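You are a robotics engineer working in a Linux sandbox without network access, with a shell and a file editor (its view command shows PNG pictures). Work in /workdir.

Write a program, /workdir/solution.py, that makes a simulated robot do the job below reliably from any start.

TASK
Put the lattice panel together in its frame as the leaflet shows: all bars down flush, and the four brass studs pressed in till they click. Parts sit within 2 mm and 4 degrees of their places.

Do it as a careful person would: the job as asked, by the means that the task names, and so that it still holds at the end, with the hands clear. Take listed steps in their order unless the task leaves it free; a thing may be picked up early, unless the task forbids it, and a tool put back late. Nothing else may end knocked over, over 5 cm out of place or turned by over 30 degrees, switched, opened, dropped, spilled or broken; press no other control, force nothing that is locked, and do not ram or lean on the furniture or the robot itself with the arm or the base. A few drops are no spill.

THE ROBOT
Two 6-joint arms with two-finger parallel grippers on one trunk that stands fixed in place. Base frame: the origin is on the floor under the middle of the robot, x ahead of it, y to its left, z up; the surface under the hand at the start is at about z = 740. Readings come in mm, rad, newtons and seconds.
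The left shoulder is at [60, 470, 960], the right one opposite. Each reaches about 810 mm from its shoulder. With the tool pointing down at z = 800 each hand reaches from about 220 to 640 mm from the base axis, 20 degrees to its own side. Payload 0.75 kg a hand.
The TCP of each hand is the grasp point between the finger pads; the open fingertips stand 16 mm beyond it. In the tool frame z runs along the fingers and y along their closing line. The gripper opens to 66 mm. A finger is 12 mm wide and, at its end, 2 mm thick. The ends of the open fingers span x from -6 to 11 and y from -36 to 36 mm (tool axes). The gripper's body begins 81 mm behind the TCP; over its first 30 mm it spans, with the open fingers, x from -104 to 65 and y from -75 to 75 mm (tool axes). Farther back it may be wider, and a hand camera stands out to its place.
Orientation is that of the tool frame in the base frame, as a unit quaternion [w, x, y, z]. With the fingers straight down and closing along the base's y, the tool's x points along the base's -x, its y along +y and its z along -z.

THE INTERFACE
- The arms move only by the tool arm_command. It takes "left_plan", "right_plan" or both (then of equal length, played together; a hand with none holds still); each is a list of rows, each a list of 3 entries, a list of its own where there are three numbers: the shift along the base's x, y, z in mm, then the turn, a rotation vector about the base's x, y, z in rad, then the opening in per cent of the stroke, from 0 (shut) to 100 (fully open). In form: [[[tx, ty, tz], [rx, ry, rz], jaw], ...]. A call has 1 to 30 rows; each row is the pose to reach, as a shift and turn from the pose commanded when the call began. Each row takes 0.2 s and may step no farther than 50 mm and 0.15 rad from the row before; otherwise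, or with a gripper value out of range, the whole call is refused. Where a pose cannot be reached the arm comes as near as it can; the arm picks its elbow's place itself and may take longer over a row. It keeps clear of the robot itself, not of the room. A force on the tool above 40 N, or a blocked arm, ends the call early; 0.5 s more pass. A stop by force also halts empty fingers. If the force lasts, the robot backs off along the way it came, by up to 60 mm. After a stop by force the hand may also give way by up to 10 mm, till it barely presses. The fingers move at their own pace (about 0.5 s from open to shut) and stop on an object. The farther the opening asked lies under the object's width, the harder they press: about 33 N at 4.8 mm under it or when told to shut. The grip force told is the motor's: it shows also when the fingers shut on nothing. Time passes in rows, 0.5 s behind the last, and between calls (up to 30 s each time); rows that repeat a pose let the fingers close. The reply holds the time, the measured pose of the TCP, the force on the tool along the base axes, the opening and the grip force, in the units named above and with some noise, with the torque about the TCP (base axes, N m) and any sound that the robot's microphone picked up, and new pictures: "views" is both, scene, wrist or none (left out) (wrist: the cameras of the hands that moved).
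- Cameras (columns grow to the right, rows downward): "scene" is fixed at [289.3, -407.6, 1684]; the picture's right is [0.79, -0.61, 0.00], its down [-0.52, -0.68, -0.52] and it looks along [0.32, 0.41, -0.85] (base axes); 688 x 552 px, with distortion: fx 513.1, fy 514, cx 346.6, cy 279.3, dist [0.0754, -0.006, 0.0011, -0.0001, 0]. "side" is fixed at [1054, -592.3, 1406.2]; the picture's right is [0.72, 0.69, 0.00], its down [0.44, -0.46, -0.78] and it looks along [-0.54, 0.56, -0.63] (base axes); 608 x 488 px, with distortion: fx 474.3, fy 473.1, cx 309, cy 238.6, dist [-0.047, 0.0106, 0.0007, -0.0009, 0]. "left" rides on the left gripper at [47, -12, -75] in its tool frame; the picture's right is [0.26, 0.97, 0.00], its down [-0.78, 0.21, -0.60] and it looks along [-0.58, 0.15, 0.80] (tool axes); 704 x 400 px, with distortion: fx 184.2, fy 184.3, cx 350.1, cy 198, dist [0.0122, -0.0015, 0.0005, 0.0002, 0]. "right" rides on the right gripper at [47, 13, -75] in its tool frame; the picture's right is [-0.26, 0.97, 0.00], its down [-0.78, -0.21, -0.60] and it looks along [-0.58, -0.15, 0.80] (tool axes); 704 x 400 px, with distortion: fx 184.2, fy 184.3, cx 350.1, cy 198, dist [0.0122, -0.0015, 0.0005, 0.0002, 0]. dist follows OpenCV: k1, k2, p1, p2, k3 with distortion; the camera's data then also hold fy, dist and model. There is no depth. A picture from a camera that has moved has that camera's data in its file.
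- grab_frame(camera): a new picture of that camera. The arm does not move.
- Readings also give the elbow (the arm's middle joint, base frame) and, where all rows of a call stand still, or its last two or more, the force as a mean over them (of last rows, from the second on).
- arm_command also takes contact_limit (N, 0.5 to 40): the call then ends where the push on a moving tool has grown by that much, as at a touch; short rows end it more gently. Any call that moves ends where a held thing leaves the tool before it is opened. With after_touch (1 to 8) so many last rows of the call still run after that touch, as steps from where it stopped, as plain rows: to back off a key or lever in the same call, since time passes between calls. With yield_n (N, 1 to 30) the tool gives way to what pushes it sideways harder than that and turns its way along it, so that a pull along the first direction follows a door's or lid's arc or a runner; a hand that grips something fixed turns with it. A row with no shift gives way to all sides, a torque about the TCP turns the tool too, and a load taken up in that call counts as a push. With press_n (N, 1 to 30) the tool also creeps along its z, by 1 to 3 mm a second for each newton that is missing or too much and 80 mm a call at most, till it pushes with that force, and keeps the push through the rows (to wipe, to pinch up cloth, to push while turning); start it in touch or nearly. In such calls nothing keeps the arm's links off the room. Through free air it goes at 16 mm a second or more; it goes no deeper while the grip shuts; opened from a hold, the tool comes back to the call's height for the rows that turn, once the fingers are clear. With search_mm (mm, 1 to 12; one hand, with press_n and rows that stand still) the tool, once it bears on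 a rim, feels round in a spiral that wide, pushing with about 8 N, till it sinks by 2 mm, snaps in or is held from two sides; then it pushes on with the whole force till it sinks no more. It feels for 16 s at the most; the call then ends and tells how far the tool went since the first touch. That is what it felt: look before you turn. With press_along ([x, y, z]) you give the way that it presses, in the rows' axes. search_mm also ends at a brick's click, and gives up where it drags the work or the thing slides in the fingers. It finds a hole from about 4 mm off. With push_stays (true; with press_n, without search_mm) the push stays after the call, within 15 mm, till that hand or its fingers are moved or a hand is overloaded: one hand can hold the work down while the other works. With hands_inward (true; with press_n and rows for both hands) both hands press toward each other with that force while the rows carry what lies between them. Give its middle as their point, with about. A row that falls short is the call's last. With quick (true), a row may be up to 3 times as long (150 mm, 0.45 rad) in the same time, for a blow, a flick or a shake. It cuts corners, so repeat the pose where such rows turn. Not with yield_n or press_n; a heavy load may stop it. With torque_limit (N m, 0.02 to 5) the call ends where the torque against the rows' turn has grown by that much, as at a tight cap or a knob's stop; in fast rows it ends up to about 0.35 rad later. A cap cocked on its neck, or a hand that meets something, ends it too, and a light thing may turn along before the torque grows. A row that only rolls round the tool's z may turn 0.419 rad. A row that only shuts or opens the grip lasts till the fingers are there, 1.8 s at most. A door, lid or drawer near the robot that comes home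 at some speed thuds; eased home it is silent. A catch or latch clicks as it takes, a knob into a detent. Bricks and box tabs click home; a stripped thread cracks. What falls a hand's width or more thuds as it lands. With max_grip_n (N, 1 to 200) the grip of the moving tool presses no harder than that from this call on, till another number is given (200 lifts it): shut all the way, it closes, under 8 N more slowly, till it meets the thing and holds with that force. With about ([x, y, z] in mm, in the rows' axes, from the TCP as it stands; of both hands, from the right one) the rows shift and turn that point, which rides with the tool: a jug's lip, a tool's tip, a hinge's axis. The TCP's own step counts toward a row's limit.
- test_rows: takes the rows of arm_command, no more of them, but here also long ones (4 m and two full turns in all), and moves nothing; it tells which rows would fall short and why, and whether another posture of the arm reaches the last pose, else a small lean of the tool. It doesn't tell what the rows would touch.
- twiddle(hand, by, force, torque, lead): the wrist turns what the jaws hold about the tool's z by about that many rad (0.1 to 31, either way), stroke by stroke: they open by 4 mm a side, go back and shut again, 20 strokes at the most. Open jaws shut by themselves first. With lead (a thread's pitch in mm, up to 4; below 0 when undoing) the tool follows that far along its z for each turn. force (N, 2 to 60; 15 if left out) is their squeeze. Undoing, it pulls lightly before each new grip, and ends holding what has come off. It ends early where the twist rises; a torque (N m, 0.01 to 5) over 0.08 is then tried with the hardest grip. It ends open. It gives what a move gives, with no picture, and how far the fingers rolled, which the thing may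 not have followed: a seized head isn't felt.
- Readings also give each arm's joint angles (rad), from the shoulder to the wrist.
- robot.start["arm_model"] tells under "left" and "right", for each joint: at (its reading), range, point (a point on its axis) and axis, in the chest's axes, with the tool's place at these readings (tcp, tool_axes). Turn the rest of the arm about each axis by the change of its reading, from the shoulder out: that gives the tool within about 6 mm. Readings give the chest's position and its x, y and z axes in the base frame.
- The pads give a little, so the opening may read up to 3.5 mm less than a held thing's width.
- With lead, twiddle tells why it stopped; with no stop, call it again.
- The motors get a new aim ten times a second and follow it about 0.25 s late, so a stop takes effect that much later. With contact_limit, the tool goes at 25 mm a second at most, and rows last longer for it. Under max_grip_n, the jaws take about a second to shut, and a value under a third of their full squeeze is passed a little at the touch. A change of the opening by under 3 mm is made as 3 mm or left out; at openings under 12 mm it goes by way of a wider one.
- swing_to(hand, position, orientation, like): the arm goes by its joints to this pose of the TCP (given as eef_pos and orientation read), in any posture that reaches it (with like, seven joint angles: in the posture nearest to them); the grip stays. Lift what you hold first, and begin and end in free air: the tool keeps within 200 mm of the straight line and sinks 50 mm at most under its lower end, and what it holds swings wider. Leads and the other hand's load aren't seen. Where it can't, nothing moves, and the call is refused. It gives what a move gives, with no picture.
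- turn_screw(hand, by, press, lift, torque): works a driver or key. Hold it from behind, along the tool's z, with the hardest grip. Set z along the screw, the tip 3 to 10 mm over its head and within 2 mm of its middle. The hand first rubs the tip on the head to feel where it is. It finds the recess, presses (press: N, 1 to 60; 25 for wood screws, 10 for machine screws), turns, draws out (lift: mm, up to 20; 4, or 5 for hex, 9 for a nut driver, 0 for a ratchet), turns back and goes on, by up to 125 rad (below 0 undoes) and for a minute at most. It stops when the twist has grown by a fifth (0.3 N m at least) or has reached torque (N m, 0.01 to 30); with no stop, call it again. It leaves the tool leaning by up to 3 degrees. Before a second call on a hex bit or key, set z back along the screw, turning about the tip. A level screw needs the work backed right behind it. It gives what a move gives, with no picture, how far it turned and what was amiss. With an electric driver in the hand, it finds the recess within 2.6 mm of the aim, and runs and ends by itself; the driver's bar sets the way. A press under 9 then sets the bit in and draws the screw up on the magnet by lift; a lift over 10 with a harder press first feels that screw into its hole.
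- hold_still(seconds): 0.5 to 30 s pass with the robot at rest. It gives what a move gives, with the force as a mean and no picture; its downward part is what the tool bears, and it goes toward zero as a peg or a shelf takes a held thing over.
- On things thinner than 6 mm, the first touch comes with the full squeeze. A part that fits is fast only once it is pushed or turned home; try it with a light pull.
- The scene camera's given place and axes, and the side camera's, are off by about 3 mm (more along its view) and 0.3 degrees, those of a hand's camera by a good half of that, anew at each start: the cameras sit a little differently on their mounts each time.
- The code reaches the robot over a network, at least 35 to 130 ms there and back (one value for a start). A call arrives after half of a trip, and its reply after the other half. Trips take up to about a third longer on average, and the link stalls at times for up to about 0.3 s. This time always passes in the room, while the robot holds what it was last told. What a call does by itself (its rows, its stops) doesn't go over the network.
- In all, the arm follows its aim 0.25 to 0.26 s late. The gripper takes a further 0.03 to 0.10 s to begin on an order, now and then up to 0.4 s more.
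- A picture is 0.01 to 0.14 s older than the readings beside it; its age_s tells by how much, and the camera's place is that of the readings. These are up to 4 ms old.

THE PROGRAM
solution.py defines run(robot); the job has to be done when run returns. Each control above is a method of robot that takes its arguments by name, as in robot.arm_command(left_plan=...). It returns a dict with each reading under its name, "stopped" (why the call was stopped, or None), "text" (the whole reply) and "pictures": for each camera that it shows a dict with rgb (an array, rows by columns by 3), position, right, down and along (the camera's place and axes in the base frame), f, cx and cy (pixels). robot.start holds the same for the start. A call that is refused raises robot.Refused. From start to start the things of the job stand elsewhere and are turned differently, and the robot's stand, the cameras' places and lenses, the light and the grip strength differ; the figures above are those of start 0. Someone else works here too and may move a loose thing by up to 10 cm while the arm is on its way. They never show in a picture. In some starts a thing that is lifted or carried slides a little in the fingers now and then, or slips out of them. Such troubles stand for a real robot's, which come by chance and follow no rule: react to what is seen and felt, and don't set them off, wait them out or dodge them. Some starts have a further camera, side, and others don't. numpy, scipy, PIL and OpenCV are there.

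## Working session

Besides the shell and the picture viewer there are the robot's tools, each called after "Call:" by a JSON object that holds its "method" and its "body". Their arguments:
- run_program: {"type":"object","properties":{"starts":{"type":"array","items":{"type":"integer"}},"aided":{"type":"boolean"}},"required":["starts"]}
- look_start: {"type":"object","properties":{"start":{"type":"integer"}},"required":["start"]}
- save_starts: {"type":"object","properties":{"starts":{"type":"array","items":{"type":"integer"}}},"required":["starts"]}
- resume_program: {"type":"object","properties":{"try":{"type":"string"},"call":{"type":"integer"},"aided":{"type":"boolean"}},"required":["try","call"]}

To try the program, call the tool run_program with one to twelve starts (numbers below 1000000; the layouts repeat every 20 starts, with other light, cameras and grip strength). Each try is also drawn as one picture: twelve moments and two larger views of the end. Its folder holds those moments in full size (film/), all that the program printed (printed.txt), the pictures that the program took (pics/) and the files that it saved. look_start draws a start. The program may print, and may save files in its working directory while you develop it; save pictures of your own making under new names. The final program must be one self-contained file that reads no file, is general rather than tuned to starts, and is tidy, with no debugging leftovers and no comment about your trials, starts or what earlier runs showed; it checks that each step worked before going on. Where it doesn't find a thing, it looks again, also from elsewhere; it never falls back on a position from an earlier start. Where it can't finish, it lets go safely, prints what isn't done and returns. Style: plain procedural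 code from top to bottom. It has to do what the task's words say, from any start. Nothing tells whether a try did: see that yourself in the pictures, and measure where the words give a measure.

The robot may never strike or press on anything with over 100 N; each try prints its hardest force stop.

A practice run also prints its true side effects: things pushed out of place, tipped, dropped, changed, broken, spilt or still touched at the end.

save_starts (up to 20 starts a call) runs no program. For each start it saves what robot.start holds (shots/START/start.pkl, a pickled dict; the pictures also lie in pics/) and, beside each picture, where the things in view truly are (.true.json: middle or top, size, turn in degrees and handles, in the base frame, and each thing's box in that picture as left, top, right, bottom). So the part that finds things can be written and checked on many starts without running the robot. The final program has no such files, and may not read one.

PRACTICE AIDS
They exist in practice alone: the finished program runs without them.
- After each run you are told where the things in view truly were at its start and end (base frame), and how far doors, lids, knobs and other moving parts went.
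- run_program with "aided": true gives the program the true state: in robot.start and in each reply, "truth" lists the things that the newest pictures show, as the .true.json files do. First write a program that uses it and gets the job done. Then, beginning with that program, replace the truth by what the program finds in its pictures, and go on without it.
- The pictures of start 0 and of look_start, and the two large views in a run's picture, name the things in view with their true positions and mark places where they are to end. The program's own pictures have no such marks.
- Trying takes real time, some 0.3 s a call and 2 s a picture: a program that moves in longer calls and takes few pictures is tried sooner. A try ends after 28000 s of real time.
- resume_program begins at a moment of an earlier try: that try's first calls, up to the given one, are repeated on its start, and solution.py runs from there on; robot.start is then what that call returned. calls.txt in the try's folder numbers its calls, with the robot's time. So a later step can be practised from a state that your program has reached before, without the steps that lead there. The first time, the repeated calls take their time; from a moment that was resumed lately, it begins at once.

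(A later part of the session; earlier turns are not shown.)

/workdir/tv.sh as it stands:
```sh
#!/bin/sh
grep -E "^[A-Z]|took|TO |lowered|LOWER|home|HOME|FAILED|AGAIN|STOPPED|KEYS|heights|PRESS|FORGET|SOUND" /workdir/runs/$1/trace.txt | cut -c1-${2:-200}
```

```bash
cd /workdir; ./tv.sh 022_start3
```

```text
SURVEY call 2 - 18 missing [0, 0, 0] gone  new fr(571,46,-90) ho(587,-373,0) st(508,-374,0) st(560,-374,0) st(612,-374,0) st(664,-374,0) sh(531,426,91) sh(446,386,103) sh(611,375,91) sh(647,358,86) sh
TAKE call 20 t 44 long [ 603.1 -175.5  752. ] right side k=2 lean=25 head=180 strain 0.1
  took True 13.0 
  TO [507.6  45.4] True strain 0.2
  lowered True call 47
  heights [0.6 0.4]
  home
TAKE call 51 t 90 long [ 585.6 -216.4  752. ] right side k=-2 lean=40 head=-0 strain 1.5
  took True 13.0 
  TO [549.6  45.5] True strain 0.6
  DIP AGAIN 0.7
  lowered True call 90
  heights [0.1 0. ]
  home
TAKE call 94 t 155 long [ 619.7 -315.5  752. ] right tooth k=-2 lean=40 head=-90 strain 0.5
  took True 26.2 
  TO [591.6  45.6] True strain inf
  DIP AGAIN 0.7
  DIP AGAIN -0.7
  LOWER FAILED call 124 26.2
SET ASIDE
  TO [391.5  95.2] False strain 0.2
  lowered True call 133
TAKE call 135 t 218 long [391.5  95.2 752. ] left tooth k=1 lean=35 head=-90 strain 0.5
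   STOPPED call 145 stopped in row 4 (left hand): the held thing left the tool; the commanded pose is now the measured one
  MOVE FAILED
  took False 0.0 
SET ASIDE
  FORGET lo(390,95,90)
SURVEY call 149 - 151 missing [0, 0, 0] gone  new lo(389,105,85)
TAKE call 151 t 243 long [389.  105.2 752. ] left side k=2 lean=40 head=180 strain 0.5
  took True 13.0 
  TO [591.6  45.6] True strain 2.0
  DIP AGAIN 0.7
  DIP AGAIN -0.7
  LOWER FAILED call 200 13.2
SET ASIDE
  TO [391.7  -4.8] False strain 0.5
  lowered True call 209
TAKE call 211 t 328 long [391.7  -4.8 752. ] left tooth k=2 lean=25 head=-90 strain 0.2
  took True 26.2 
  TO [591.6  45.6] True strain 0.1
  DIP AGAIN 0.7
  DIP AGAIN -0.7
  lowered True call 261
  heights [10.5  0.8]
  PRESS left [597.1 167.9 775.8]
  heights [ 0.3 -0.1]
  home
TAKE call 277 t 417 long [ 585.9 -258.2  752. ] right side k=0 lean=15 head=-0 strain 0.0
  took True 13.2 
  TO [391.8 -54.8] False strain 0.1
  lowered True call 295
TAKE call 297 t 449 long [391.8 -54.8 752. ] left tooth k=2 lean=40 head=-90 strain 0.3
  took True 26.2 
  TO [633.6  45.7] True strain 0.1
  DIP AGAIN 0.7
  DIP AGAIN -0.7
  LOWER FAILED call 345 26.2
SET ASIDE
  TO [391.8 -54.8] False strain 0.3
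  lowered True call 354
TAKE call 356 t 532 long [391.8 -54.8 752. ] left tooth k=2 lean=35 head=-90 strain 0.3
  took True 26.2 
  TO [633.6  45.7] True strain 1.1
  DIP AGAIN 0.7
  DIP AGAIN -0.7
  LOWER FAILED call 404 26.2
SET ASIDE
  TO [391.8 -54.8] False strain 0.3
  lowered True call 413
TAKE call 415 t 613 long [391.8 -54.8 752. ] left tooth k=2 lean=40 head=-90 strain 0.3
  took True 26.2 
  TO [633.6  45.7] True strain 0.1
  DIP AGAIN 0.7
  lowered True call 448
  heights [10.6  1. ]
  PRESS left [638.8 168.4 776.8]
  heights [ 0.4 -0.1]
  home
TAKE call 462 t 681 short [610.8 376.4 752. ] left side k=2 lean=25 head=180 strain 0.3
  took True 13.0 
  TO [570.7  24.6] True strain 2.1
  lowered True call 488
  heights [0.2 0.2]
  home
TAKE call 492 t 729 short [574.4 350.8 752. ] left side k=2 lean=15 head=180 strain 0.3
   STOPPED call 501 stopped in row 4 (left hand): the held thing left the tool; the commanded pose is now the measured one
  MOVE FAILED
  took False 0.0 
SET ASIDE
  FORGET sh(577,354,89)
SURVEY call 505 - 507 missing [0, 0, 0] gone  new sh(575,363,89)
TAKE call 507 t 752 short [446.3 386.1 752. ] left side k=2 lean=10 head=180 strain 0.3
  took False 25.0 DOUBTED
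TAKE call 511 t 761 short [530.9 426.7 752. ] left side k=-2 lean=15 head=-0 strain 0.4
  took True 13.0 
  TO [570.6  66.6] True strain 0.7
  lowered True call 539
  heights [0.2 0. ]
  home
TAKE call 543 t 809 short [575.6 364.  752. ] left side k=-2 lean=10 head=-0 strain 0.5
  took True 13.0 
  TO [570.5 108.6] True strain 0.8
  lowered True call 578
  heights [ 0.2 -0.3]
  home
TAKE call 582 t 864 short [447.4 385.9 752. ] left side k=-2 lean=10 head=-0 strain 0.6
  took True 13.0 
  TO [570.4 150.6] True strain 1.1
  lowered True call 610
  heights [ 0.1 -0.7]
  home
TAKE call 614 t 912 short [647.7 360.  752. ] left side k=0 lean=15 head=180 roll=15 strain 0.3
  took True 13.2 
  TO [391.5  95.2] False strain 0.1
  lowered True call 635
TAKE call 637 t 948 short [391.5  95.2 752. ] right side k=-2 lean=20 head=-0 strain 0.1
  took True 13.0 
  TO [570.8 -17.4] True strain 1.8
  lowered True call 668
  heights [ 0.6 -0.9]
  home
TAKE call 672 t 1001 short [701.2 382.7 752. ] left side k=0 lean=15 head=180 roll=25 strain 0.3
  took True 13.2 
  TO [391.6  45.2] False strain 0.1
  lowered True call 688
TAKE call 690 t 1031 short [391.6  45.2 752. ] right side k=-2 lean=10 head=-0 strain 0.1
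  took True 13.0 
  TO [570.9 -59.4] True strain 0.5
  lowered True call 719
  heights [ 0.6 -1.1]
  home
  heights [ 0.7 -1.1]
  home
  heights [-0.1 -0.5]
  home
  heights [ 0.4 -0.8]
  home
  heights [-0.2 -0.6]
  home
  heights [-0.3 -0.5]
  home
  heights [-0.2 -0.2]
  home
TAKE call 735 t 1096 stud [ 666.1 -376.9  758. ] right side k=0 lean=15 head=-0 strain 3.0
  took True 19.5 
  TO [ 460.  -107.7] False strain 0.0
  lowered True call 756
TAKE call 758 t 1133 stud [ 460.  -107.7  766. ] left tooth k=0 lean=40 head=-100 strain 2.0
   STOPPED call 765 stopped in row 4 (left hand): the held thing left the tool; the commanded pose is now the measured one
  MOVE FAILED
  took False 0.0 
SET ASIDE
  FORGET st(459,-105,45)
SURVEY call 769 - 792 missing [0, 0, 1] gone  new 
TAKE call 792 t 1197 stud [ 614.2 -374.5  758. ] right side k=0 lean=15 head=-0 strain 3.0
  took True 19.5 
  TO [ 460.  -107.7] False strain 0.0
  lowered True call 812
SURVEY call 812 - 835 missing [0, 0, 1] gone  new 
TAKE call 836 t 1277 stud [ 459.9 -108.6  766. ] left tooth k=0 lean=40 head=-80 strain 2.2
  took True 19.1 
  TO [681.3 198.8] True strain 0.6
  lowered True call 864
  PRESS left [686.6 196.5 783.9]
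   KEYS call 878 {'heard': 'snap'}
  home
SURVEY call 881 - 904 missing [0, 0, 1] gone  new 
TAKE call 904 t 1383 stud [ 562.3 -374.7  758. ] right side k=0 lean=15 head=-0 strain 3.0
  took True 19.5 
  TO [ 460.  -107.7] False strain 0.1
  lowered True call 923
SURVEY call 923 - 946 missing [0, 0, 1] gone  new 
TAKE call 947 t 1460 stud [ 459.9 -107.8  766. ] left tooth k=0 lean=45 head=-120 strain 1.5
  took True 19.5 
  TO [459.3 198.3] True strain 0.7
  lowered True call 979
  PRESS left [465.  194.5 781.2]
   KEYS call 989 {'heard': 'snap'}
  home
SURVEY call 992 - 1015 missing [0, 0, 1] gone  new 
TAKE call 1015 t 1565 stud [ 510.2 -374.6  758. ] right tooth k=0 lean=45 head=-40 strain 3.5
  took True 19.1 
  TO [ 682.  -107.2] True strain 1.5
  lowered True call 1053
  PRESS right [ 686.4 -104.6  784.7]
   KEYS call 1058 {'heard': 'snap'}
  home
SURVEY call 1061 - 1084 missing [0, 0, 1] gone  new 
SURVEY call 1084 - 1107 missing [0, 0, 1] gone  new 
SURVEY call 1107 - 1130 missing [0, 0, 1] gone  new 
SURVEY call 1130 - 1153 missing [0, 0, 1] gone  new 
SURVEY call 1153 - 1176 missing [0, 0, 1] gone  new 
SURVEY call 1176 - 1199 missing [0, 0, 1] gone  new 
SURVEY call 1199 - 1222 missing [0, 0, 1] gone  new 
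SURVEY call 1222 - 1245 missing [0, 0, 1] gone  new 
SURVEY call 1245 - 1268 missing [0, 0, 1] gone  new 
SURVEY call 1268 - 1291 missing [0, 0, 1] gone  new 
END call 1292 t 2065 cpu 171
```

```bash
cd /workdir; sed -n '/TAKE call 20 /,/TAKE call 126/p' runs/022_start0/trace.txt | cut -c1-190
```

```text
TAKE call 20 t 44 long [ 703.9 -181.3  752. ] right side k=-1 lean=35 head=-0 strain 0.1
  look 22 r m0.87/1454 shift 1.2 1 | m0.71/259 x 0.2 y [ 0.1 -0.3] z [0. 0.] F [-7.7 -3.7  0.9]
  settle 2 True [-0.8 -1.2 -0.2 -0.8 -1.2 -0.2]
  settle 0 True [ 0.6 -0.3 -0.6  0.6 -0.3 -0.6]
  took True 13.1 
  TO [511.   47.7] True strain 0.2
  look 32 r m0.83/647 shift 1.4 1 held m0.66/176 grip p [-0.1  0.3  1.6] r [-0.  1.  1.] | m0.66/176 x -1.8 y [-0.8  0.5] z [39.  38.2] F [ 2.3  1.6 -1. ]
  settle 3 True [-0.5  0.7 -2.7 -0.5  0.6 -2.2]
  moved True x -4.2 y [0.3 0.1] z [21.4  4.9]
  settle 0 True [-1.2  0.2 -0.1 -1.2  0.2 -0.1]
  moved True x 1.1 y [1.7 0.6] z [20.4  7.4]
  moved True x 0.9 y [ 1.2 -0.2] z [15.1  5.7]
  settle 2 True [-0.1  1.   1.9 -0.1  1.   1.9]
  moved True x 1.3 y [-3.1 -2.2] z [ 8.  13.6]
  look 43 r m0.80/538 shift 1.5 3 held m0.55/156 grip p [-0.1  0.4  2.4] r [  3. -37.   5.] | m0.55/156 x -0.2 y [-4.7 -3. ] z [13.2  7.5] F [ 2.8 -4.7  6.9]
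  refit m0.63/159 x 0.0 y [-5.2 -2.4] z [12.5  8.3]
  DIP AGAIN 0.7
  settle 1 True [-0.1 -0.6  0.5 -0.1 -0.8  0. ]
  moved True x -4.6 y [-0.  -1.2] z [20.4  4.4]
  settle 1 True [ 0.  -1.   1.6  0.  -1.   1.6]
  moved True x 0.0 y [2.1 0.9] z [22.6  9.5]
  moved True x -0.1 y [ 1.  -0.7] z [16.4  7.2]
  settle 0 True [-0.   0.4  0.4 -0.   0.4  0.4]
  moved True x -0.3 y [-0.7 -2.2] z [2.2 6.5]
  look 52 r m0.75/545 shift 0.8 1 held m0.60/173 grip p [-0.2  0.4  2.4] r [  2. -19.   4.] | m0.60/173 x -0.1 y [ 0.5 -2.2] z [0.5 8.7] F [ 3.2 -4.   0.2]
  refit m0.60/172 x -0.1 y [ 0.4 -1.9] z [0.5 8.7]
  DIP AGAIN -0.7
  settle 0 True [ 0.  -0.2  0.3  0.  -0.   0. ]
  moved True x -4.4 y [-0.2 -0.3] z [21.8  5. ]
  settle 0 True [-1.4  0.4  0.  -1.4  0.4  0. ]
  moved True x 0.5 y [ 1.2 -0.6] z [21.3  7.7]
  moved True x 0.4 y [ 0.7 -1.1] z [15.5  6. ]
  settle 4 True [0.3 0.9 0.4 0.3 0.9 0.4]
  moved True x 0.7 y [-1.1 -1.2] z [ 8.2 14.3]
  look 63 r m0.80/557 shift 0.3 1 held m0.62/179 grip p [-0.   0.   2.9] r [  1. -47.   3.] | m0.62/179 x 0.1 y [-0.5 -1.3] z [11.6  9.3] F [ -8.2 -13.3   9. ]
  refit m0.62/180 x 0.1 y [-0.6 -0.9] z [11.7  9.1]
  LOWER FAILED call 64 13.2
SET ASIDE
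  TO [ 703.9 -181.3] False strain 0.5
  look 68 r m0.83/1167 shift 0.9 2 held m0.67/169 grip p [-0.   0.3  2.4] r [  0. -45.   2.] | m0.67/169 x 0.5 y [ 0.1 -1.9] z [38.2 38.8] F [2.5 1.4 0. ]
  settle 0 True [-0.8 -1.3 -2.7 -0.8  0.2 -0.9]
  moved True x -0.3 y [ 0.2 -1.1] z [ 0.5 -0. ]
  lowered True call 73
  survey 73 - 75 missing [0, 0, 0] gone  new 
TAKE call 75 t 127 long [ 703.9 -181.3  752. ] right side k=-2 lean=25 head=-0 strain 0.0
  look 77 r m0.87/1673 shift 0.4 1 | m0.73/317 x 0.2 y [0.8 0.4] z [0. 0.] F [-4.5 -2.3 -0.6]
  settle 0 True [ 0.  -0.9 -0.4  0.  -0.9 -0.4]
  settle 1 True [1.1 0.4 0.5 1.1 0.4 0.5]
  took True 13.2 
  TO [511.   47.7] True strain 0.1
  look 86 r m0.80/787 shift 0.5 3 held m0.70/171 grip p [-1.1 -0.3  0.1] r [-1. -4. -0.] | m0.70/171 x -2.0 y [-0.4  1.6] z [38.  36.8] F [ 1.1  1.2 -1. ]
  settle 0 True [-0.7  0.8 -1.5 -0.7  0.7 -0.7]
  moved True x -1.8 y [0.2 0.6] z [23.   7.7]
  settle 1 True [0.8 1.1 1.7 0.8 1.1 1.7]
  moved True x 10.1 y [5.4 3.9] z [22.3 13. ]
  moved True x 12.3 y [ 0.8 -0.4] z [16.2  8.2]
  settle 1 True [ 2.1  0.5 -0.4  2.1  0.5 -0.4]
  moved True x 12.0 y [ 0.4 -0.2] z [ 4.9 10.3]
  look 94 r m0.79/611 shift 1.0 5 held m0.66/169 grip p [-1.8 -0.3  0.6] r [ 0. 33.  1.] | m0.66/169 x 12.0 y [-0.5 -1.1] z [ 2.5 19.5] F [ 6.5 -1.4  2.8]
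  refit m0.66/167 x 12.0 y [-0.5 -0.8] z [ 2.5 19.8]
  DIP AGAIN 0.7
  settle 1 True [ 0.2  0.7 -1.1  0.2 -0.5 -0.8]
  moved True x -4.2 y [0.4 0.8] z [21.6  4.7]
  settle 0 True [-1.3  0.1 -0.3 -1.3  0.1 -0.3]
  moved True x 0.0 y [2.1 1.1] z [22.   8.5]
  moved True x 0.1 y [1.4 0.7] z [19.4 10. ]
  settle 0 True [0.2 0.9 3.4 0.2 0.9 3.4]
  moved True x -0.1 y [ 1.2 -1. ] z [1.4 6.1]
  look 102 r m0.83/663 shift 0.4 1 held m0.68/162 grip p [-2.2 -0.2  0.8] r [ 1. 45.  3.] | m0.68/162 x -0.3 y [ 0.6 -1. ] z [0.7 9.1] F [-4.7 -9.4  1.7]
  refit m0.69/158 x -0.4 y [ 0.5 -0.5] z [0.6 9.6]
  DIP AGAIN -0.7
  settle 2 True [ 0.2 -0.3  1.3  0.2  0.2  1.1]
  moved True x -1.0 y [-0.7 -1. ] z [23.6 10.2]
  settle 3 True [0.7 0.1 1.3 0.7 0.1 1.3]
  moved True x 0.1 y [ 0.7 -1.4] z [21.6  7.8]
  moved True x 0.0 y [-0.2 -2. ] z [15.6  7.2]
  settle 0 True [ 0.   0.7 -0.4  0.   0.7 -0.4]
  moved True x 0.0 y [-1.2 -3.7] z [4.2 8.3]
  look 114 r m0.81/675 shift 1.0 0 held m0.67/164 grip p [-2.6 -0.3  0.8] r [ 0. 73.  2.] | m0.67/164 x -0.3 y [ 0.2 -3.6] z [ 2.5 14.4] F [ 0.8 -5.9  3.8]
  refit m0.69/163 x -0.3 y [ 0.1 -3.3] z [ 2.4 14.8]
  LOWER FAILED call 115 13.2
SET ASIDE
  TO [ 703.9 -181.3] False strain 0.0
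  look 119 r m0.84/1474 shift 2.1 2 held m0.31/178 grip p [-2.6 -0.4  0.9] r [ 1. 74.  3.] | m0.31/178 x -0.6 y [ 0.6 -1.7] z [38.3 36. ] F [-3.5 -1.8  0. ]
  refit m0.72/177 x 0.2 y [1.2 2.3] z [28.9 65. ]
  settle 0 True [ 0.2 -1.7  0.7  0.2 -1.1  1.5]
  moved True x 0.3 y [ 0.4 -0.7] z [-0.   0.7]
  lowered True call 124
  survey 124 - 126 missing [0, 0, 0] gone  new 
TAKE call 126 t 206 long [ 608.8 -221.5  752. ] right side k=-2 lean=20 head=-0 strain 0.3
```

View /workdir/runs/022_start3/film.png

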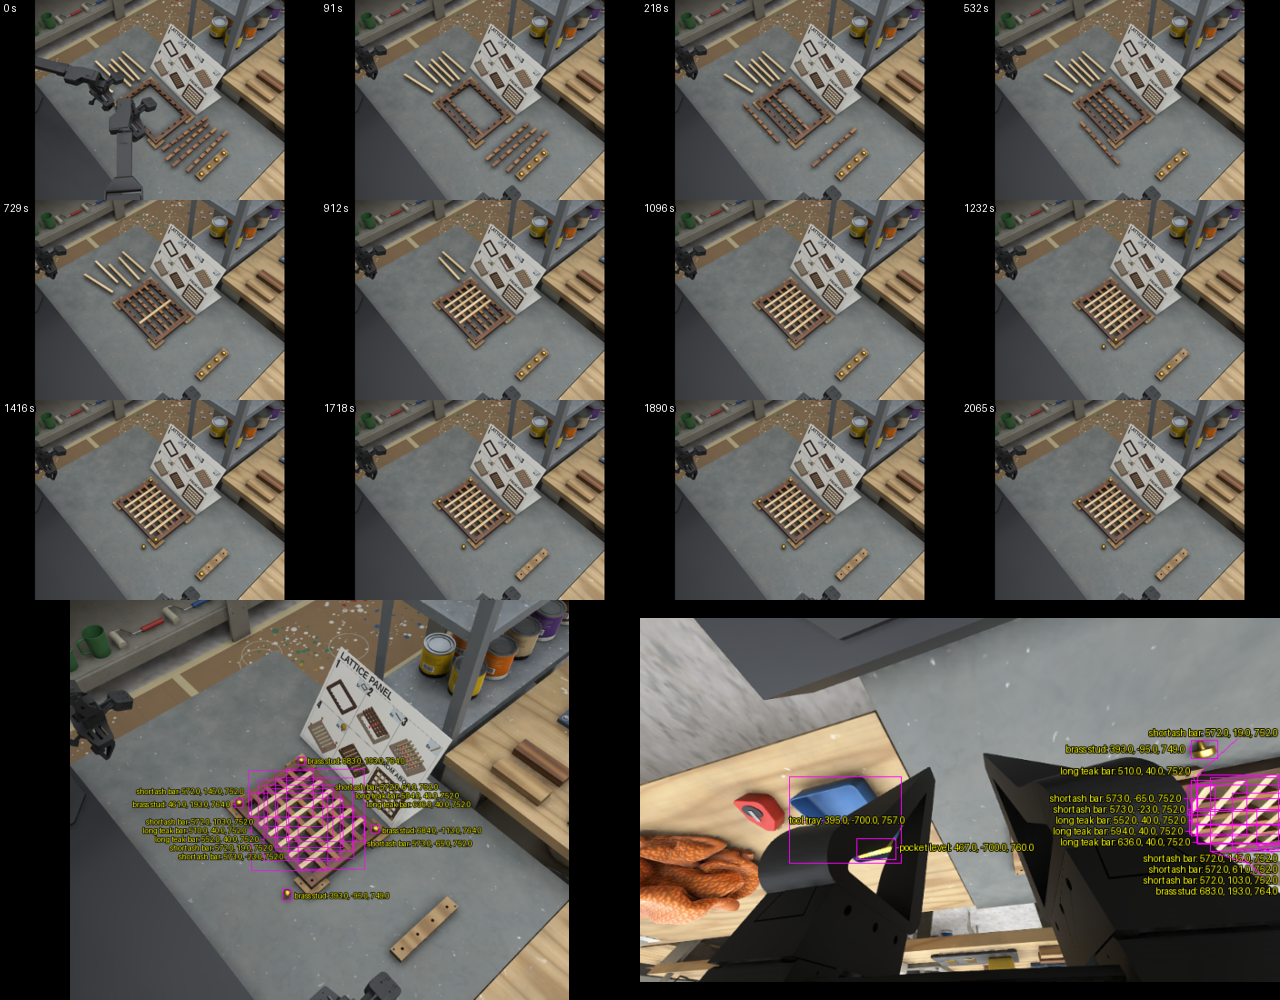

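```bash
cd /workdir; sed -n '/^def dip/,/^def pivoted/p' bak/src_021/60_bars.py; sed -n '/^def drive/,/^def path_between/p;/^def settle/,/^def grip/p' bak/src_021/30_arms.py; sed -n '/TAKE call 18 /,/TAKE call 165/p' runs/021_start0/trace.txt | grep -E "TAKE|TO |moved|refit|AGAIN" | cut -c1-150
```

```text
def dip(arm, bar, slot, aside):
    """Dip one end of the bar into its pocket, slide it against the pocket's back and lower the other end.

    A long bar goes in with the end far from the fingers first; a short one with the near end, so that
    the crossings guide the rest of it one after the other.
    """
    half, far = HALF_LENGTH[bar["kind"]], 1 if bar["hold"]["pads"][0] + 20 * bar["hold"]["pose"][0, 0] < 0 else -1
    end, over, dipped = (far, (17, 27), (2, 19)) if bar["kind"] == "long" else (-far, (25, 36), (4, 25))
    slot, push = slot @ pose_of(Y * aside), 1.2 * end * slot[:3, 0]

    def goal(heights, shift):
        return slanted(slot, half, heights[::-end], end * shift) @ inverse(bar["grip"])

    move(arm, goal(over, -2.3), speed=12)
    settle(arm, goal(over, -2.3), slot, (1.3, 0.9, 3), half)
    move(arm, goal(dipped, -2.3), speed=5, force=0 * push)
    move(arm, goal(np.subtract(dipped, 1), 0), speed=2, force=push)
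    shift = end * (inverse(slot) @ tool_pose(arm) @ bar["grip"])[0, 3]
    settle(arm, goal(np.subtract(dipped, 1), shift), slot @ pose_of(-end * half * X), (9, 1.0, 5), force=push)
    move(arm, goal((2, 2), shift), speed=5, force=push)


def pivoted(arm, part, angle):
def drive(arm, path, speed=36.0, opening=None, force=np.zeros(3)):
    """Take the joints along a path, leading each by its friction, and end with that lead taken off."""
    aims, here = [], arm["joints"]
    arm["lag"] *= 0.6
    push = effort(arm, path[-1], force)
    for goal in path:
        lead = FRICTION * ((goal - here) / (0.25 * FRICTION)).clip(-1, 1)
        aims += [joints - sag(arm, joints) + lead + push for joints in rows_between(arm, here, goal, speed)]
        here = goal
    return send(arm, aims + [aims[-1], here - sag(arm, here) + push], opening)


def path_between(arm, start, goal):
def settle(arm, goal, place, limits, reach=0.0, **options):
    """Bring the tool to its goal, till the points reach away from place along its x are within limits along its axes."""
    ends, joints = apply(place, [[reach, 0, 0], [-reach, 0, 0]]), solve(arm, goal)
    for tries_left in range(5, -1, -1):
        miss = (apply(tool_pose(arm) @ inverse(goal), ends) - ends) @ place[:3, :3]
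        if np.all(np.abs(miss) < limits) or joints is None or not tries_left:
            return np.all(np.abs(miss) < 2 * np.array(limits))
        drive(arm, [joints], **options)
        arm["lag"] += 0.6 * (arm["joints"] - joints).clip(-0.01, 0.01)


def grip(arm, opening):
TAKE call 18 t 39 long [ 703.9 -181.2  752. ] right side k=-1 lean=35 head=-0 strain 0.1
  TO [511.   47.7] True strain 0.2
  refit m0.64/179 x -2.9 y [ 1.5 -4.2] z [29.4 38.5]
  moved True x -3.6 y [-0.2 -0.6] z [16.8 -1. ]
  moved True x 1.1 y [ 1.3 -1. ] z [14.9  0.1]
  moved True x 1.1 y [-2.6 -1.5] z [ 8.5 10.4]
  refit m0.69/151 x 0.0 y [-4.8  0.6] z [12.4  4.1]
  DIP AGAIN 0.7
  moved True x -3.7 y [0.3 0.8] z [18.7  0.1]
  moved True x -0.1 y [ 1.1 -0.6] z [17.6  0.6]
  moved True x 0.2 y [ 0.9 -0.4] z [0.8 1.9]
  refit m0.64/174 x 0.2 y [0.5 0.3] z [0.1 3.2]
  refit m0.66/207 x 0.1 y [ 0.4 -0.2] z [ 0.3 -0.1]
TAKE call 52 t 85 long [ 607.9 -222.4  752. ] right side k=-2 lean=40 head=-0 strain 1.6
  TO [553.   47.7] True strain 0.7
  moved True x -3.8 y [0.2 1.1] z [18.4  0.2]
  moved True x -0.1 y [ 0.8 -0.9] z [16.7 -0. ]
  moved True x 0.1 y [ 0.9 -0.2] z [0.4 1.3]
  refit m0.75/122 x -0.0 y [ 0.4 -0.6] z [0.2 1.8]
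  refit m0.66/240 x -0.4 y [-0.  -0.4] z [ 0.2 -0.2]
TAKE call 76 t 124 long [ 632.  -321.3  752. ] right side k=0 lean=15 head=180 strain 0.0
  TO [395.1  -2.5] False strain 0.1
TAKE call 97 t 164 long [396.1  -1.7 752. ] left side k=-2 lean=40 head=-0 strain 0.6
  TO [595.   47.8] True strain 1.1
  moved True x -3.1 y [-0.4 -0.2] z [18.5  0.3]
  moved True x 1.5 y [-1.1  0.7] z [16.4  2.2]
  moved True x 2.1 y [-0.4  0.1] z [2.1 3. ]
  refit m0.72/118 x -0.1 y [-0.4 -0.6] z [1.8 3.6]
  refit m0.75/260 x 0.0 y [-0.3  0.2] z [0.1 0.2]
TAKE call 122 t 204 long [ 625.2 -272.4  752. ] right side k=0 lean=15 head=180 strain 0.0
  TO [395.2 -52.5] False strain 0.1
TAKE call 142 t 237 long [396.1 -52.9 752. ] left tooth k=-2 lean=35 head=90 strain 0.3
  TO [637.   47.9] True strain 0.4
  moved True x -4.2 y [-0.3  0.7] z [18.1  0.8]
  moved True x 0.0 y [-1.5  0.2] z [17.8  2. ]
  moved True x 0.2 y [-0.4  0.1] z [-0.2  1.2]
  refit m0.76/384 x 0.3 y [ 0.2 -0. ] z [0.1 2.4]
  refit m0.89/484 x 0.4 y [ 0.6 -0.2] z [-0.2  0.1]
TAKE call 165 t 269 short [564.2 368.8 752. ] left side k=2 lean=25 head=180 strain 0.4
```

```bash
cd /workdir; sed -n '/TAKE call 20 /,/TAKE call 462/p' runs/022_start3/trace.txt | grep -E "TAKE|TO |moved|refit|AGAIN|settle [0-9] False" | cut -c1-150
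```

```text
TAKE call 20 t 44 long [ 603.1 -175.5  752. ] right side k=2 lean=25 head=180 strain 0.1
  TO [507.6  45.4] True strain 0.2
  moved True x 4.0 y [ 0.1 -0.1] z [ 4.6 22. ]
  moved True x -1.1 y [-0.2 -1.8] z [ 7.3 20.3]
  moved True x -1.0 y [ 0.2 -2.3] z [ 6.1 15.1]
  moved True x -1.3 y [ 2.5 -1.2] z [5.7 1.1]
  refit m0.68/158 x 0.1 y [ 1.  -0.5] z [7.4 0.6]
  refit m0.89/309 x 0.2 y [ 0. -0.] z [0.6 0.4]
TAKE call 51 t 90 long [ 585.6 -216.4  752. ] right side k=-2 lean=40 head=-0 strain 1.5
  TO [549.6  45.5] True strain 0.6
  moved True x -3.9 y [-0.6 -0.4] z [24.   7.4]
  moved True x 0.5 y [-1.  -2.3] z [21.4  6.7]
  moved True x 0.4 y [-1.  -3.2] z [15.7  6.8]
  moved True x 0.9 y [-0.7 -1.4] z [ 9.4 14.5]
  refit m0.56/134 x 0.1 y [-0.3 -0.2] z [10.9  9.3]
  DIP AGAIN 0.7
  moved True x -2.9 y [0.4 1. ] z [22.2  5.6]
  moved True x -0.3 y [1.6 0.4] z [21.5  7.6]
  moved True x -0.3 y [2.5 0.3] z [16.5  6.9]
  moved True x -0.2 y [ 0.7 -1.2] z [3.2 6.5]
  refit m0.70/118 x -0.1 y [-0.1 -0.8] z [3.2 7.2]
  refit m0.89/310 x -0.1 y [-0. -0.] z [0.1 0. ]
TAKE call 94 t 155 long [ 619.7 -315.5  752. ] right tooth k=-2 lean=40 head=-90 strain 0.5
  TO [591.6  45.6] True strain inf
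  moved False x -3.8 y [0.2 0.5] z [26.8 15.5]
  settle 0 False [-0.6  0.5 10.6 -0.6  0.5 10.6]
  moved False x -3.8 y [0.2 0.5] z [26.8 15.5]
  moved True x 0.4 y [ 0.5 -0.5] z [17.1 10.2]
  moved True x 0.1 y [ 0.2 -0.3] z [1.7 9.8]
  refit m0.79/345 x -0.3 y [1.3 0.4] z [ 1.  11.8]
  DIP AGAIN 0.7
  moved False x -2.6 y [1.1 1.5] z [28.6 18.6]
  settle 0 False [ 0.6  0.8 13.6  0.6  0.8 13.6]
  moved False x -2.6 y [1.1 1.5] z [28.6 18.6]
  moved False x -2.6 y [1.1 1.5] z [28.6 18.6]
  settle 0 False [ 0.1  0.4 12.6  0.1  0.4 12.6]
  moved True x -0.0 y [0.5 0.6] z [10.9 10.9]
  refit m0.90/373 x 0.5 y [-0.2  1.8] z [11.1 11.8]
  DIP AGAIN -0.7
  moved False x -3.4 y [-0.5  0. ] z [25.7 15.2]
  settle 0 False [-0.2  0.7 10.3 -0.2  0.7 10.3]
  moved False x -3.4 y [-0.5  0. ] z [25.7 15.2]
  moved False x -3.4 y [-0.5  0. ] z [25.7 15.2]
  moved False x -3.4 y [-0.5  0. ] z [25.7 15.2]
  refit m0.93/353 x -3.3 y [-0.5 -0.1] z [25.1 14.3]
  TO [391.5  95.2] False strain 0.2
  moved True x 1.3 y [-1.2  1. ] z [0.4 1.2]
TAKE call 135 t 218 long [391.5  95.2 752. ] left tooth k=1 lean=35 head=-90 strain 0.5
  refit m0.97/144
TAKE call 151 t 243 long [389.  105.2 752. ] left side k=2 lean=40 head=180 strain 0.5
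  TO [591.6  45.6] True strain 2.0
  moved True x 2.0 y [-3.5 -1.9] z [ 9.5 24.4]
  moved True x -1.8 y [-1.4  1.1] z [11.  23.1]
  moved True x -1.9 y [-3.  -0.1] z [ 9.7 17. ]
  moved True x -2.1 y [-2.   0.1] z [8.5 4. ]
  refit m0.73/113 x 0.2 y [-2.   0.2] z [14.5  2.2]
  DIP AGAIN 0.7
  moved True x 3.1 y [-1.   0.2] z [ 8.  23.6]
  moved True x -0.0 y [-0.4  1.4] z [ 8.6 22.8]
  moved True x 0.1 y [-1.5 -0.1] z [10.8 19.6]
  moved True x 0.1 y [-3.6 -2.6] z [17.5  9.5]
  refit m0.50/120 x 0.9 y [-3.6 -3.2] z [ 6.9 12.9]
  DIP AGAIN -0.7
  moved True x 0.7 y [-1.  -1.5] z [ 7.  22.7]
  moved True x 1.0 y [-0.6 -0.4] z [ 7.2 21.6]
  moved True x 1.1 y [-2.5 -0.8] z [ 4.5 14. ]
  moved True x 1.1 y [-5.3 -3.5] z [14.7  8.9]
  refit m0.48/112 x 1.3 y [-4.9 -3.7] z [ 1.2 13.1]
  TO [391.7  -4.8] False strain 0.5
  moved True x 0.2 y [-3.  -2.2] z [ 0.8 -0.2]
TAKE call 211 t 328 long [391.7  -4.8 752. ] left tooth k=2 lean=25 head=-90 strain 0.2
  TO [591.6  45.6] True strain 0.1
  moved True x 3.4 y [-0.8  0.2] z [ 3.7 20.3]
  moved True x 0.0 y [-0.1  1.7] z [ 7.8 19.5]
  moved True x -0.1 y [-1.8  0.6] z [ 5.3 15.5]
  moved True x -0.3 y [-1.8 -0.3] z [11.2  9.3]
  refit m0.90/418 x -0.4 y [-0.5 -0.8] z [ 8.3 10.8]
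  DIP AGAIN 0.7
  moved True x 4.1 y [-1.2 -0.3] z [ 4.1 21.9]
  moved True x -0.2 y [-0.7  2. ] z [ 8.8 20.9]
  moved True x -0.0 y [-1.4  1.9] z [ 5.3 14.2]
  moved True x 0.1 y [-0.8  0.8] z [6.3 2.1]
  refit m0.75/396 x -0.1 y [-0.1  0.6] z [11.5  1.6]
  DIP AGAIN -0.7
  moved True x 2.4 y [-1.7 -1.7] z [ 8.9 24.4]
  moved True x -0.2 y [-1.6  0.8] z [ 6.5 19.8]
  moved True x -0.1 y [-3.2  0.9] z [ 4.  11.6]
  moved True x -0.2 y [-2.3  0.3] z [5.6 0.7]
  refit m0.80/393 x -0.2 y [-1.1  0.6] z [6.  1.1]
  refit m0.86/288 x -0.0 y [-0.1 -0.3] z [10.5  0.8]
  refit m0.91/314 x 0.1 y [ 0.2 -0.1] z [ 0.3 -0.1]
TAKE call 277 t 417 long [ 585.9 -258.2  752. ] right side k=0 lean=15 head=-0 strain 0.0
  TO [391.8 -54.8] False strain 0.1
  moved True x 0.8 y [-1.6 -0.4] z [1.2 2.7]
TAKE call 297 t 449 long [391.8 -54.8 752. ] left tooth k=2 lean=40 head=-90 strain 0.3
  TO [633.6  45.7] True strain 0.1
  settle 5 False [-1.2 -0.2 -1.1 -1.2  2.2 -1.4]
  moved True x 3.5 y [-0.8  0. ] z [ 4.6 22.8]
  moved True x -0.3 y [-0.8 -0. ] z [ 7.6 20.1]
  moved True x -0.3 y [-1.3  0.9] z [ 6.6 15.2]
  moved True x -0.1 y [-2.7  0.1] z [5.1 1.3]
  refit m0.81/335 x -0.0 y [-1.7  0.8] z [8.3 0.9]
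  DIP AGAIN 0.7
  moved True x 4.1 y [-0.5  0.3] z [ 7.3 22.7]
  moved True x -0.3 y [-3.2  0.6] z [ 6.4 20.4]
  moved True x -0.4 y [-1.   1.3] z [ 7.5 16.5]
  moved True x -0.3 y [-1.6 -1.2] z [10.  10.9]
  refit m0.97/381 x -0.4 y [-1.5 -1.4] z [ 9.  11.8]
  DIP AGAIN -0.7
  moved True x 3.5 y [-5.3 -1.1] z [11.9 24.6]
  settle 5 False [-2.8 -2.8  6.8 -2.8 -2.8  6.8]
  moved True x -0.7 y [-3.  -1.7] z [ 9.5 23.9]
  moved True x -0.5 y [-3.9 -2.9] z [ 9.8 21.8]
  moved True x -0.3 y [-4.3 -4.9] z [12.2 12.5]
  refit m0.97/379 x -0.4 y [-3.9 -5.1] z [11.7 12.2]
  TO [391.8 -54.8] False strain 0.3
  moved True x -1.4 y [-0.6 -0.6] z [1.3 0.6]
TAKE call 356 t 532 long [391.8 -54.8 752. ] left tooth k=2 lean=35 head=-90 strain 0.3
  TO [633.6  45.7] True strain 1.1
  moved True x 4.2 y [-0.4  0.5] z [ 6.1 22.9]
  moved True x -0.2 y [-0.3  2.4] z [ 8.3 20.2]
  moved True x -0.1 y [-0.9  2.2] z [ 7.4 14.9]
  moved True x 0.1 y [-3.1  0.7] z [6.1 1.2]
  refit m0.73/387 x -0.0 y [-1.8  0.9] z [9.2 1.1]
  DIP AGAIN 0.7
  moved True x 3.0 y [-1.   0.2] z [ 6.8 20.9]
  moved True x -0.3 y [-0.2  1.5] z [ 9.2 21.5]
  moved True x -0.2 y [-1.4  0.5] z [ 7.5 15.9]
  moved True x -0.3 y [-3.  1.] z [6.2 1.8]
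  refit m0.67/386 x 0.3 y [-2.8  2.8] z [8.5 2.3]
  DIP AGAIN -0.7
  moved True x 1.0 y [-1.6 -0.3] z [ 9.8 23.3]
  moved True x 0.5 y [0.8 0.8] z [ 6.7 21.4]
  moved True x 0.5 y [-1.1 -0.2] z [ 7.4 18.1]
  moved True x 0.2 y [0.4 0.3] z [12.7 10.5]
  refit m0.88/384 x -0.2 y [-0.4 -1.4] z [ 5.1 11.3]
  TO [391.8 -54.8] False strain 0.3
  moved True x 0.8 y [-0.8 -1.1] z [0.2 0.2]
TAKE call 415 t 613 long [391.8 -54.8 752. ] left tooth k=2 lean=40 head=-90 strain 0.3
  TO [633.6  45.7] True strain 0.1
  moved True x 3.4 y [-0.  -0.5] z [ 5.9 21.3]
  moved True x -0.4 y [1.  0.5] z [ 9.9 23.9]
  moved True x -0.3 y [-0.4 -0.7] z [ 7.2 16.7]
  moved True x -0.5 y [-3.  -5.6] z [11.1 11.4]
  refit m0.97/362 x -0.3 y [-1.2 -6.2] z [ 8.9 12.2]
  DIP AGAIN 0.7
  moved True x 4.5 y [-0.5  0.3] z [ 5.8 21. ]
  moved True x -0.2 y [0.9 2.6] z [ 8.7 20.9]
  moved True x -0.5 y [0.1 1.8] z [ 7.6 16.5]
  moved True x -0.1 y [-0.7  0.9] z [5.3 1.6]
  refit m0.76/336 x -0.1 y [-0.8  0.8] z [7.9 0.8]
  refit m0.84/273 x -0.1 y [-0.1 -0.3] z [10.6  1. ]
  refit m0.89/315 x 0.1 y [ 0.  -0.1] z [ 0.4 -0.1]
TAKE call 462 t 681 short [610.8 376.4 752. ] left side k=2 lean=25 head=180 strain 0.3
```

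```bash
cd /workdir; sed -n '/TAKE call 646 /,/TAKE call 771/p' runs/022_start0/trace.txt | grep -E "TAKE|TO |moved|refit|AGAIN|settle [0-9] False" | cut -c1-150 | head -40;  sed -n '/TAKE call 771 /,$p' runs/022_start0/trace.txt | grep -E "TAKE|TO |moved|settle" | cut -c1-150 | head -70
```

```text
TAKE call 646 t 1007 short [395.1  -2.5 752. ] right side k=-2 lean=10 head=-0 strain 0.1
  TO [574.2 -57.2] True strain 0.7
  moved True x 3.1 y [-0.1 -0.3] z [ 6.9 38.6]
  moved True x -0.1 y [-0.1 -2. ] z [ 5.8 36.4]
  moved True x 0.2 y [-0.1 -2.7] z [ 9.8 17.7]
  moved True x 0.3 y [ 1.8 -0.4] z [11.3  6.2]
  refit m0.90/58 x -0.0 y [ 2.  -1.4] z [11.1  7.2]
  DIP AGAIN 0.7
  moved True x 3.6 y [-0.5 -0.7] z [ 9.  40.3]
  moved True x -0.5 y [-0.1 -2. ] z [ 6.1 36. ]
  moved True x 0.1 y [ 0.2 -1.6] z [ 9.5 17.1]
  settle 5 False [ 0.3 -2.2 -0.2  0.3 -2.2 -0.2]
  moved True x 0.0 y [ 1.  -1.3] z [10.1  5.1]
  refit m0.95/55 x 0.3 y [ 0.8 -0.9] z [10.1 10.7]
  DIP AGAIN -0.7
  moved True x 2.7 y [-1. -1.] z [ 8.2 40. ]
  moved True x -0.5 y [-0.2 -2.1] z [ 7.1 37.6]
  moved True x -0.0 y [ 0.1 -2.3] z [11.  19.1]
  moved True x 0.2 y [ 1.  -1.2] z [11.1  6.3]
  refit m0.93/56 x 0.1 y [ 1.2 -1.3] z [10.5  8.2]
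  TO [394.9  97.5] False strain 0.0
  moved True x -0.4 y [-0.2 -0.8] z [-1.1 -0.8]
TAKE call 710 t 1100 short [394.9  97.5 752. ] right side k=-2 lean=15 head=-0 strain 0.1
  TO [574.2 -57.2] True strain 0.4
  moved True x 3.3 y [-1.  -0.9] z [ 8.  39.2]
  moved True x 0.2 y [-0.2 -1.9] z [ 6.  35.9]
  moved True x 0.6 y [-0.2 -2.6] z [ 9.  15.9]
  moved True x 0.8 y [-0.2 -1.7] z [6.  0.6]
  refit m0.86/49 x 0.5 y [-0.3 -1.8] z [ 5.5 -3.2]
  refit m0.84/135 x -0.1 y [-0.1 -0.1] z [ 7.4 -0.3]
  refit m0.96/139 x 0.1 y [-0.3 -0.1] z [ 0.8 -0.7]
  refit m0.95/138 x 0.1 y [-0.3 -0.1] z [ 0.8 -0.6]
  refit m0.92/135 x -0.1 y [-0.3 -0.1] z [ 0.5 -0.6]
  refit m0.92/137 x 0.2 y [-0. -0.] z [-0.2 -0.2]
  refit m0.93/138 x 0.1 y [-0. -0.] z [-0.2 -0.3]
  refit m0.95/142 x -0.0 y [-0.3 -0.1] z [ 0.3 -0.7]
  refit m0.94/140 x -0.2 y [-0.  -0.1] z [-0.  -0.2]
TAKE call 771 t 1187 stud [ 668.5 -373.4  758. ] right side k=0 lean=15 head=-0 strain 3.0
TAKE call 771 t 1187 stud [ 668.5 -373.4  758. ] right side k=0 lean=15 head=-0 strain 3.0
  settle 0 True [-0.1 -0.9 -0.9 -0.1 -0.9 -0.9]
  settle 5 True [0.5 0.2 0.1 0.5 0.2 0.1]
  TO [ 463.2 -105.4] False strain 0.2
  settle 0 True [ 0.2  0.5 -0.1  0.2  0.5 -0.1]
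  moved True x -1.2 y [-0.4 -0.4] z [6.6 6.6]
  moved True x -0.7 y [-0.6 -0.6] z [2.3 2.3]
TAKE call 794 t 1224 stud [ 463.2 -105.4  766. ] left tooth k=0 lean=40 head=-100 strain 1.8
  settle 1 True [ 2.2 -0.1 -1.3  2.2 -0.1 -1.3]
  settle 0 True [-0.7  0.3  0.2 -0.7  0.3  0.2]
  TO [684.8 201. ] True strain 0.5
  settle 1 True [ 0.6  0.5 -0.8  0.6  0.5 -0.8]
  moved True x -1.6 y [-2.1 -2.1] z [13.6 13.6]
  settle 2 True [-0.6 -0.6  1.8 -0.6 -0.6  1.8]
  moved True x 0.5 y [-0.6 -0.6] z [6.1 6.1]
  moved True x -0.6 y [-0.7 -0.7] z [5.2 5.2]
  settle 0 True [-0.4 -0.5 -0.6 -0.4 -0.5 -0.6]
TAKE call 833 t 1284 stud [ 615.8 -372.8  758. ] right side k=0 lean=15 head=-0 strain 3.0
  settle 1 True [ 0.7  0.6 -1.1  0.7  0.6 -1.1]
  settle 0 True [-0.8 -0.8 -0.9 -0.8 -0.8 -0.9]
  TO [ 463.2 -105.4] False strain 0.0
  settle 0 True [-0.7  0.4 -1.3 -0.7  0.4 -1.3]
  moved True x 0.0 y [-0.9 -0.9] z [5.9 5.9]
  moved True x -0.4 y [-0.3 -0.3] z [2.6 2.6]
TAKE call 852 t 1315 stud [ 463.2 -105.4  766. ] left tooth k=0 lean=40 head=-100 strain 1.9
  settle 0 True [ 0.5  0.7 -0.8  0.5  0.7 -0.8]
  settle 1 True [ 0.9  1.  -0.8  0.9  1.  -0.8]
  TO [462.8 200.6] True strain 0.6
  settle 0 True [ 0.6  0.3 -1.1  0.6  0.3 -1.1]
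  moved True x 0.4 y [0.2 0.2] z [5.1 5.1]
  moved True x 0.6 y [0.2 0.2] z [1.9 1.9]
  settle 1 True [-0.7 -0.7 -0.3 -0.7 -0.7 -0.3]
TAKE call 882 t 1364 stud [ 564.3 -372.1  758. ] right tooth k=0 lean=45 head=80 strain 3.5
  settle 2 True [-1.3 -0.1 -1.6 -1.3 -0.1 -1.6]
  settle 3 True [0.9 0.3 0.2 0.9 0.3 0.2]
  TO [ 685.2 -105. ] True strain 1.2
  settle 2 True [-0.5  0.6  1.1 -0.5  0.6  1.1]
  moved True x 0.7 y [-0. -0.] z [6.8 6.8]
  moved True x 1.3 y [0.4 0.4] z [3.7 3.7]
  settle 1 True [-0.4  0.2  1.8 -0.4  0.2  1.8]
TAKE call 919 t 1420 stud [ 511.9 -373.8  758. ] right tooth k=0 lean=15 head=60 strain 3.1
  settle 1 True [-0.4 -0.2 -1.2 -0.4 -0.2 -1.2]
  settle 1 True [-0.2 -0.6 -0.7 -0.2 -0.6 -0.7]
  TO [ 463.2 -105.4] True strain 0.0
  settle 0 True [-0.4 -0.6 -0.6 -0.4 -0.6 -0.6]
  moved True x 0.7 y [-0.3 -0.3] z [6.3 6.3]
  moved True x 1.4 y [0.1 0.1] z [2.8 2.8]
  settle 0 True [-0.5  0.4  0.  -0.5  0.4  0. ]
```

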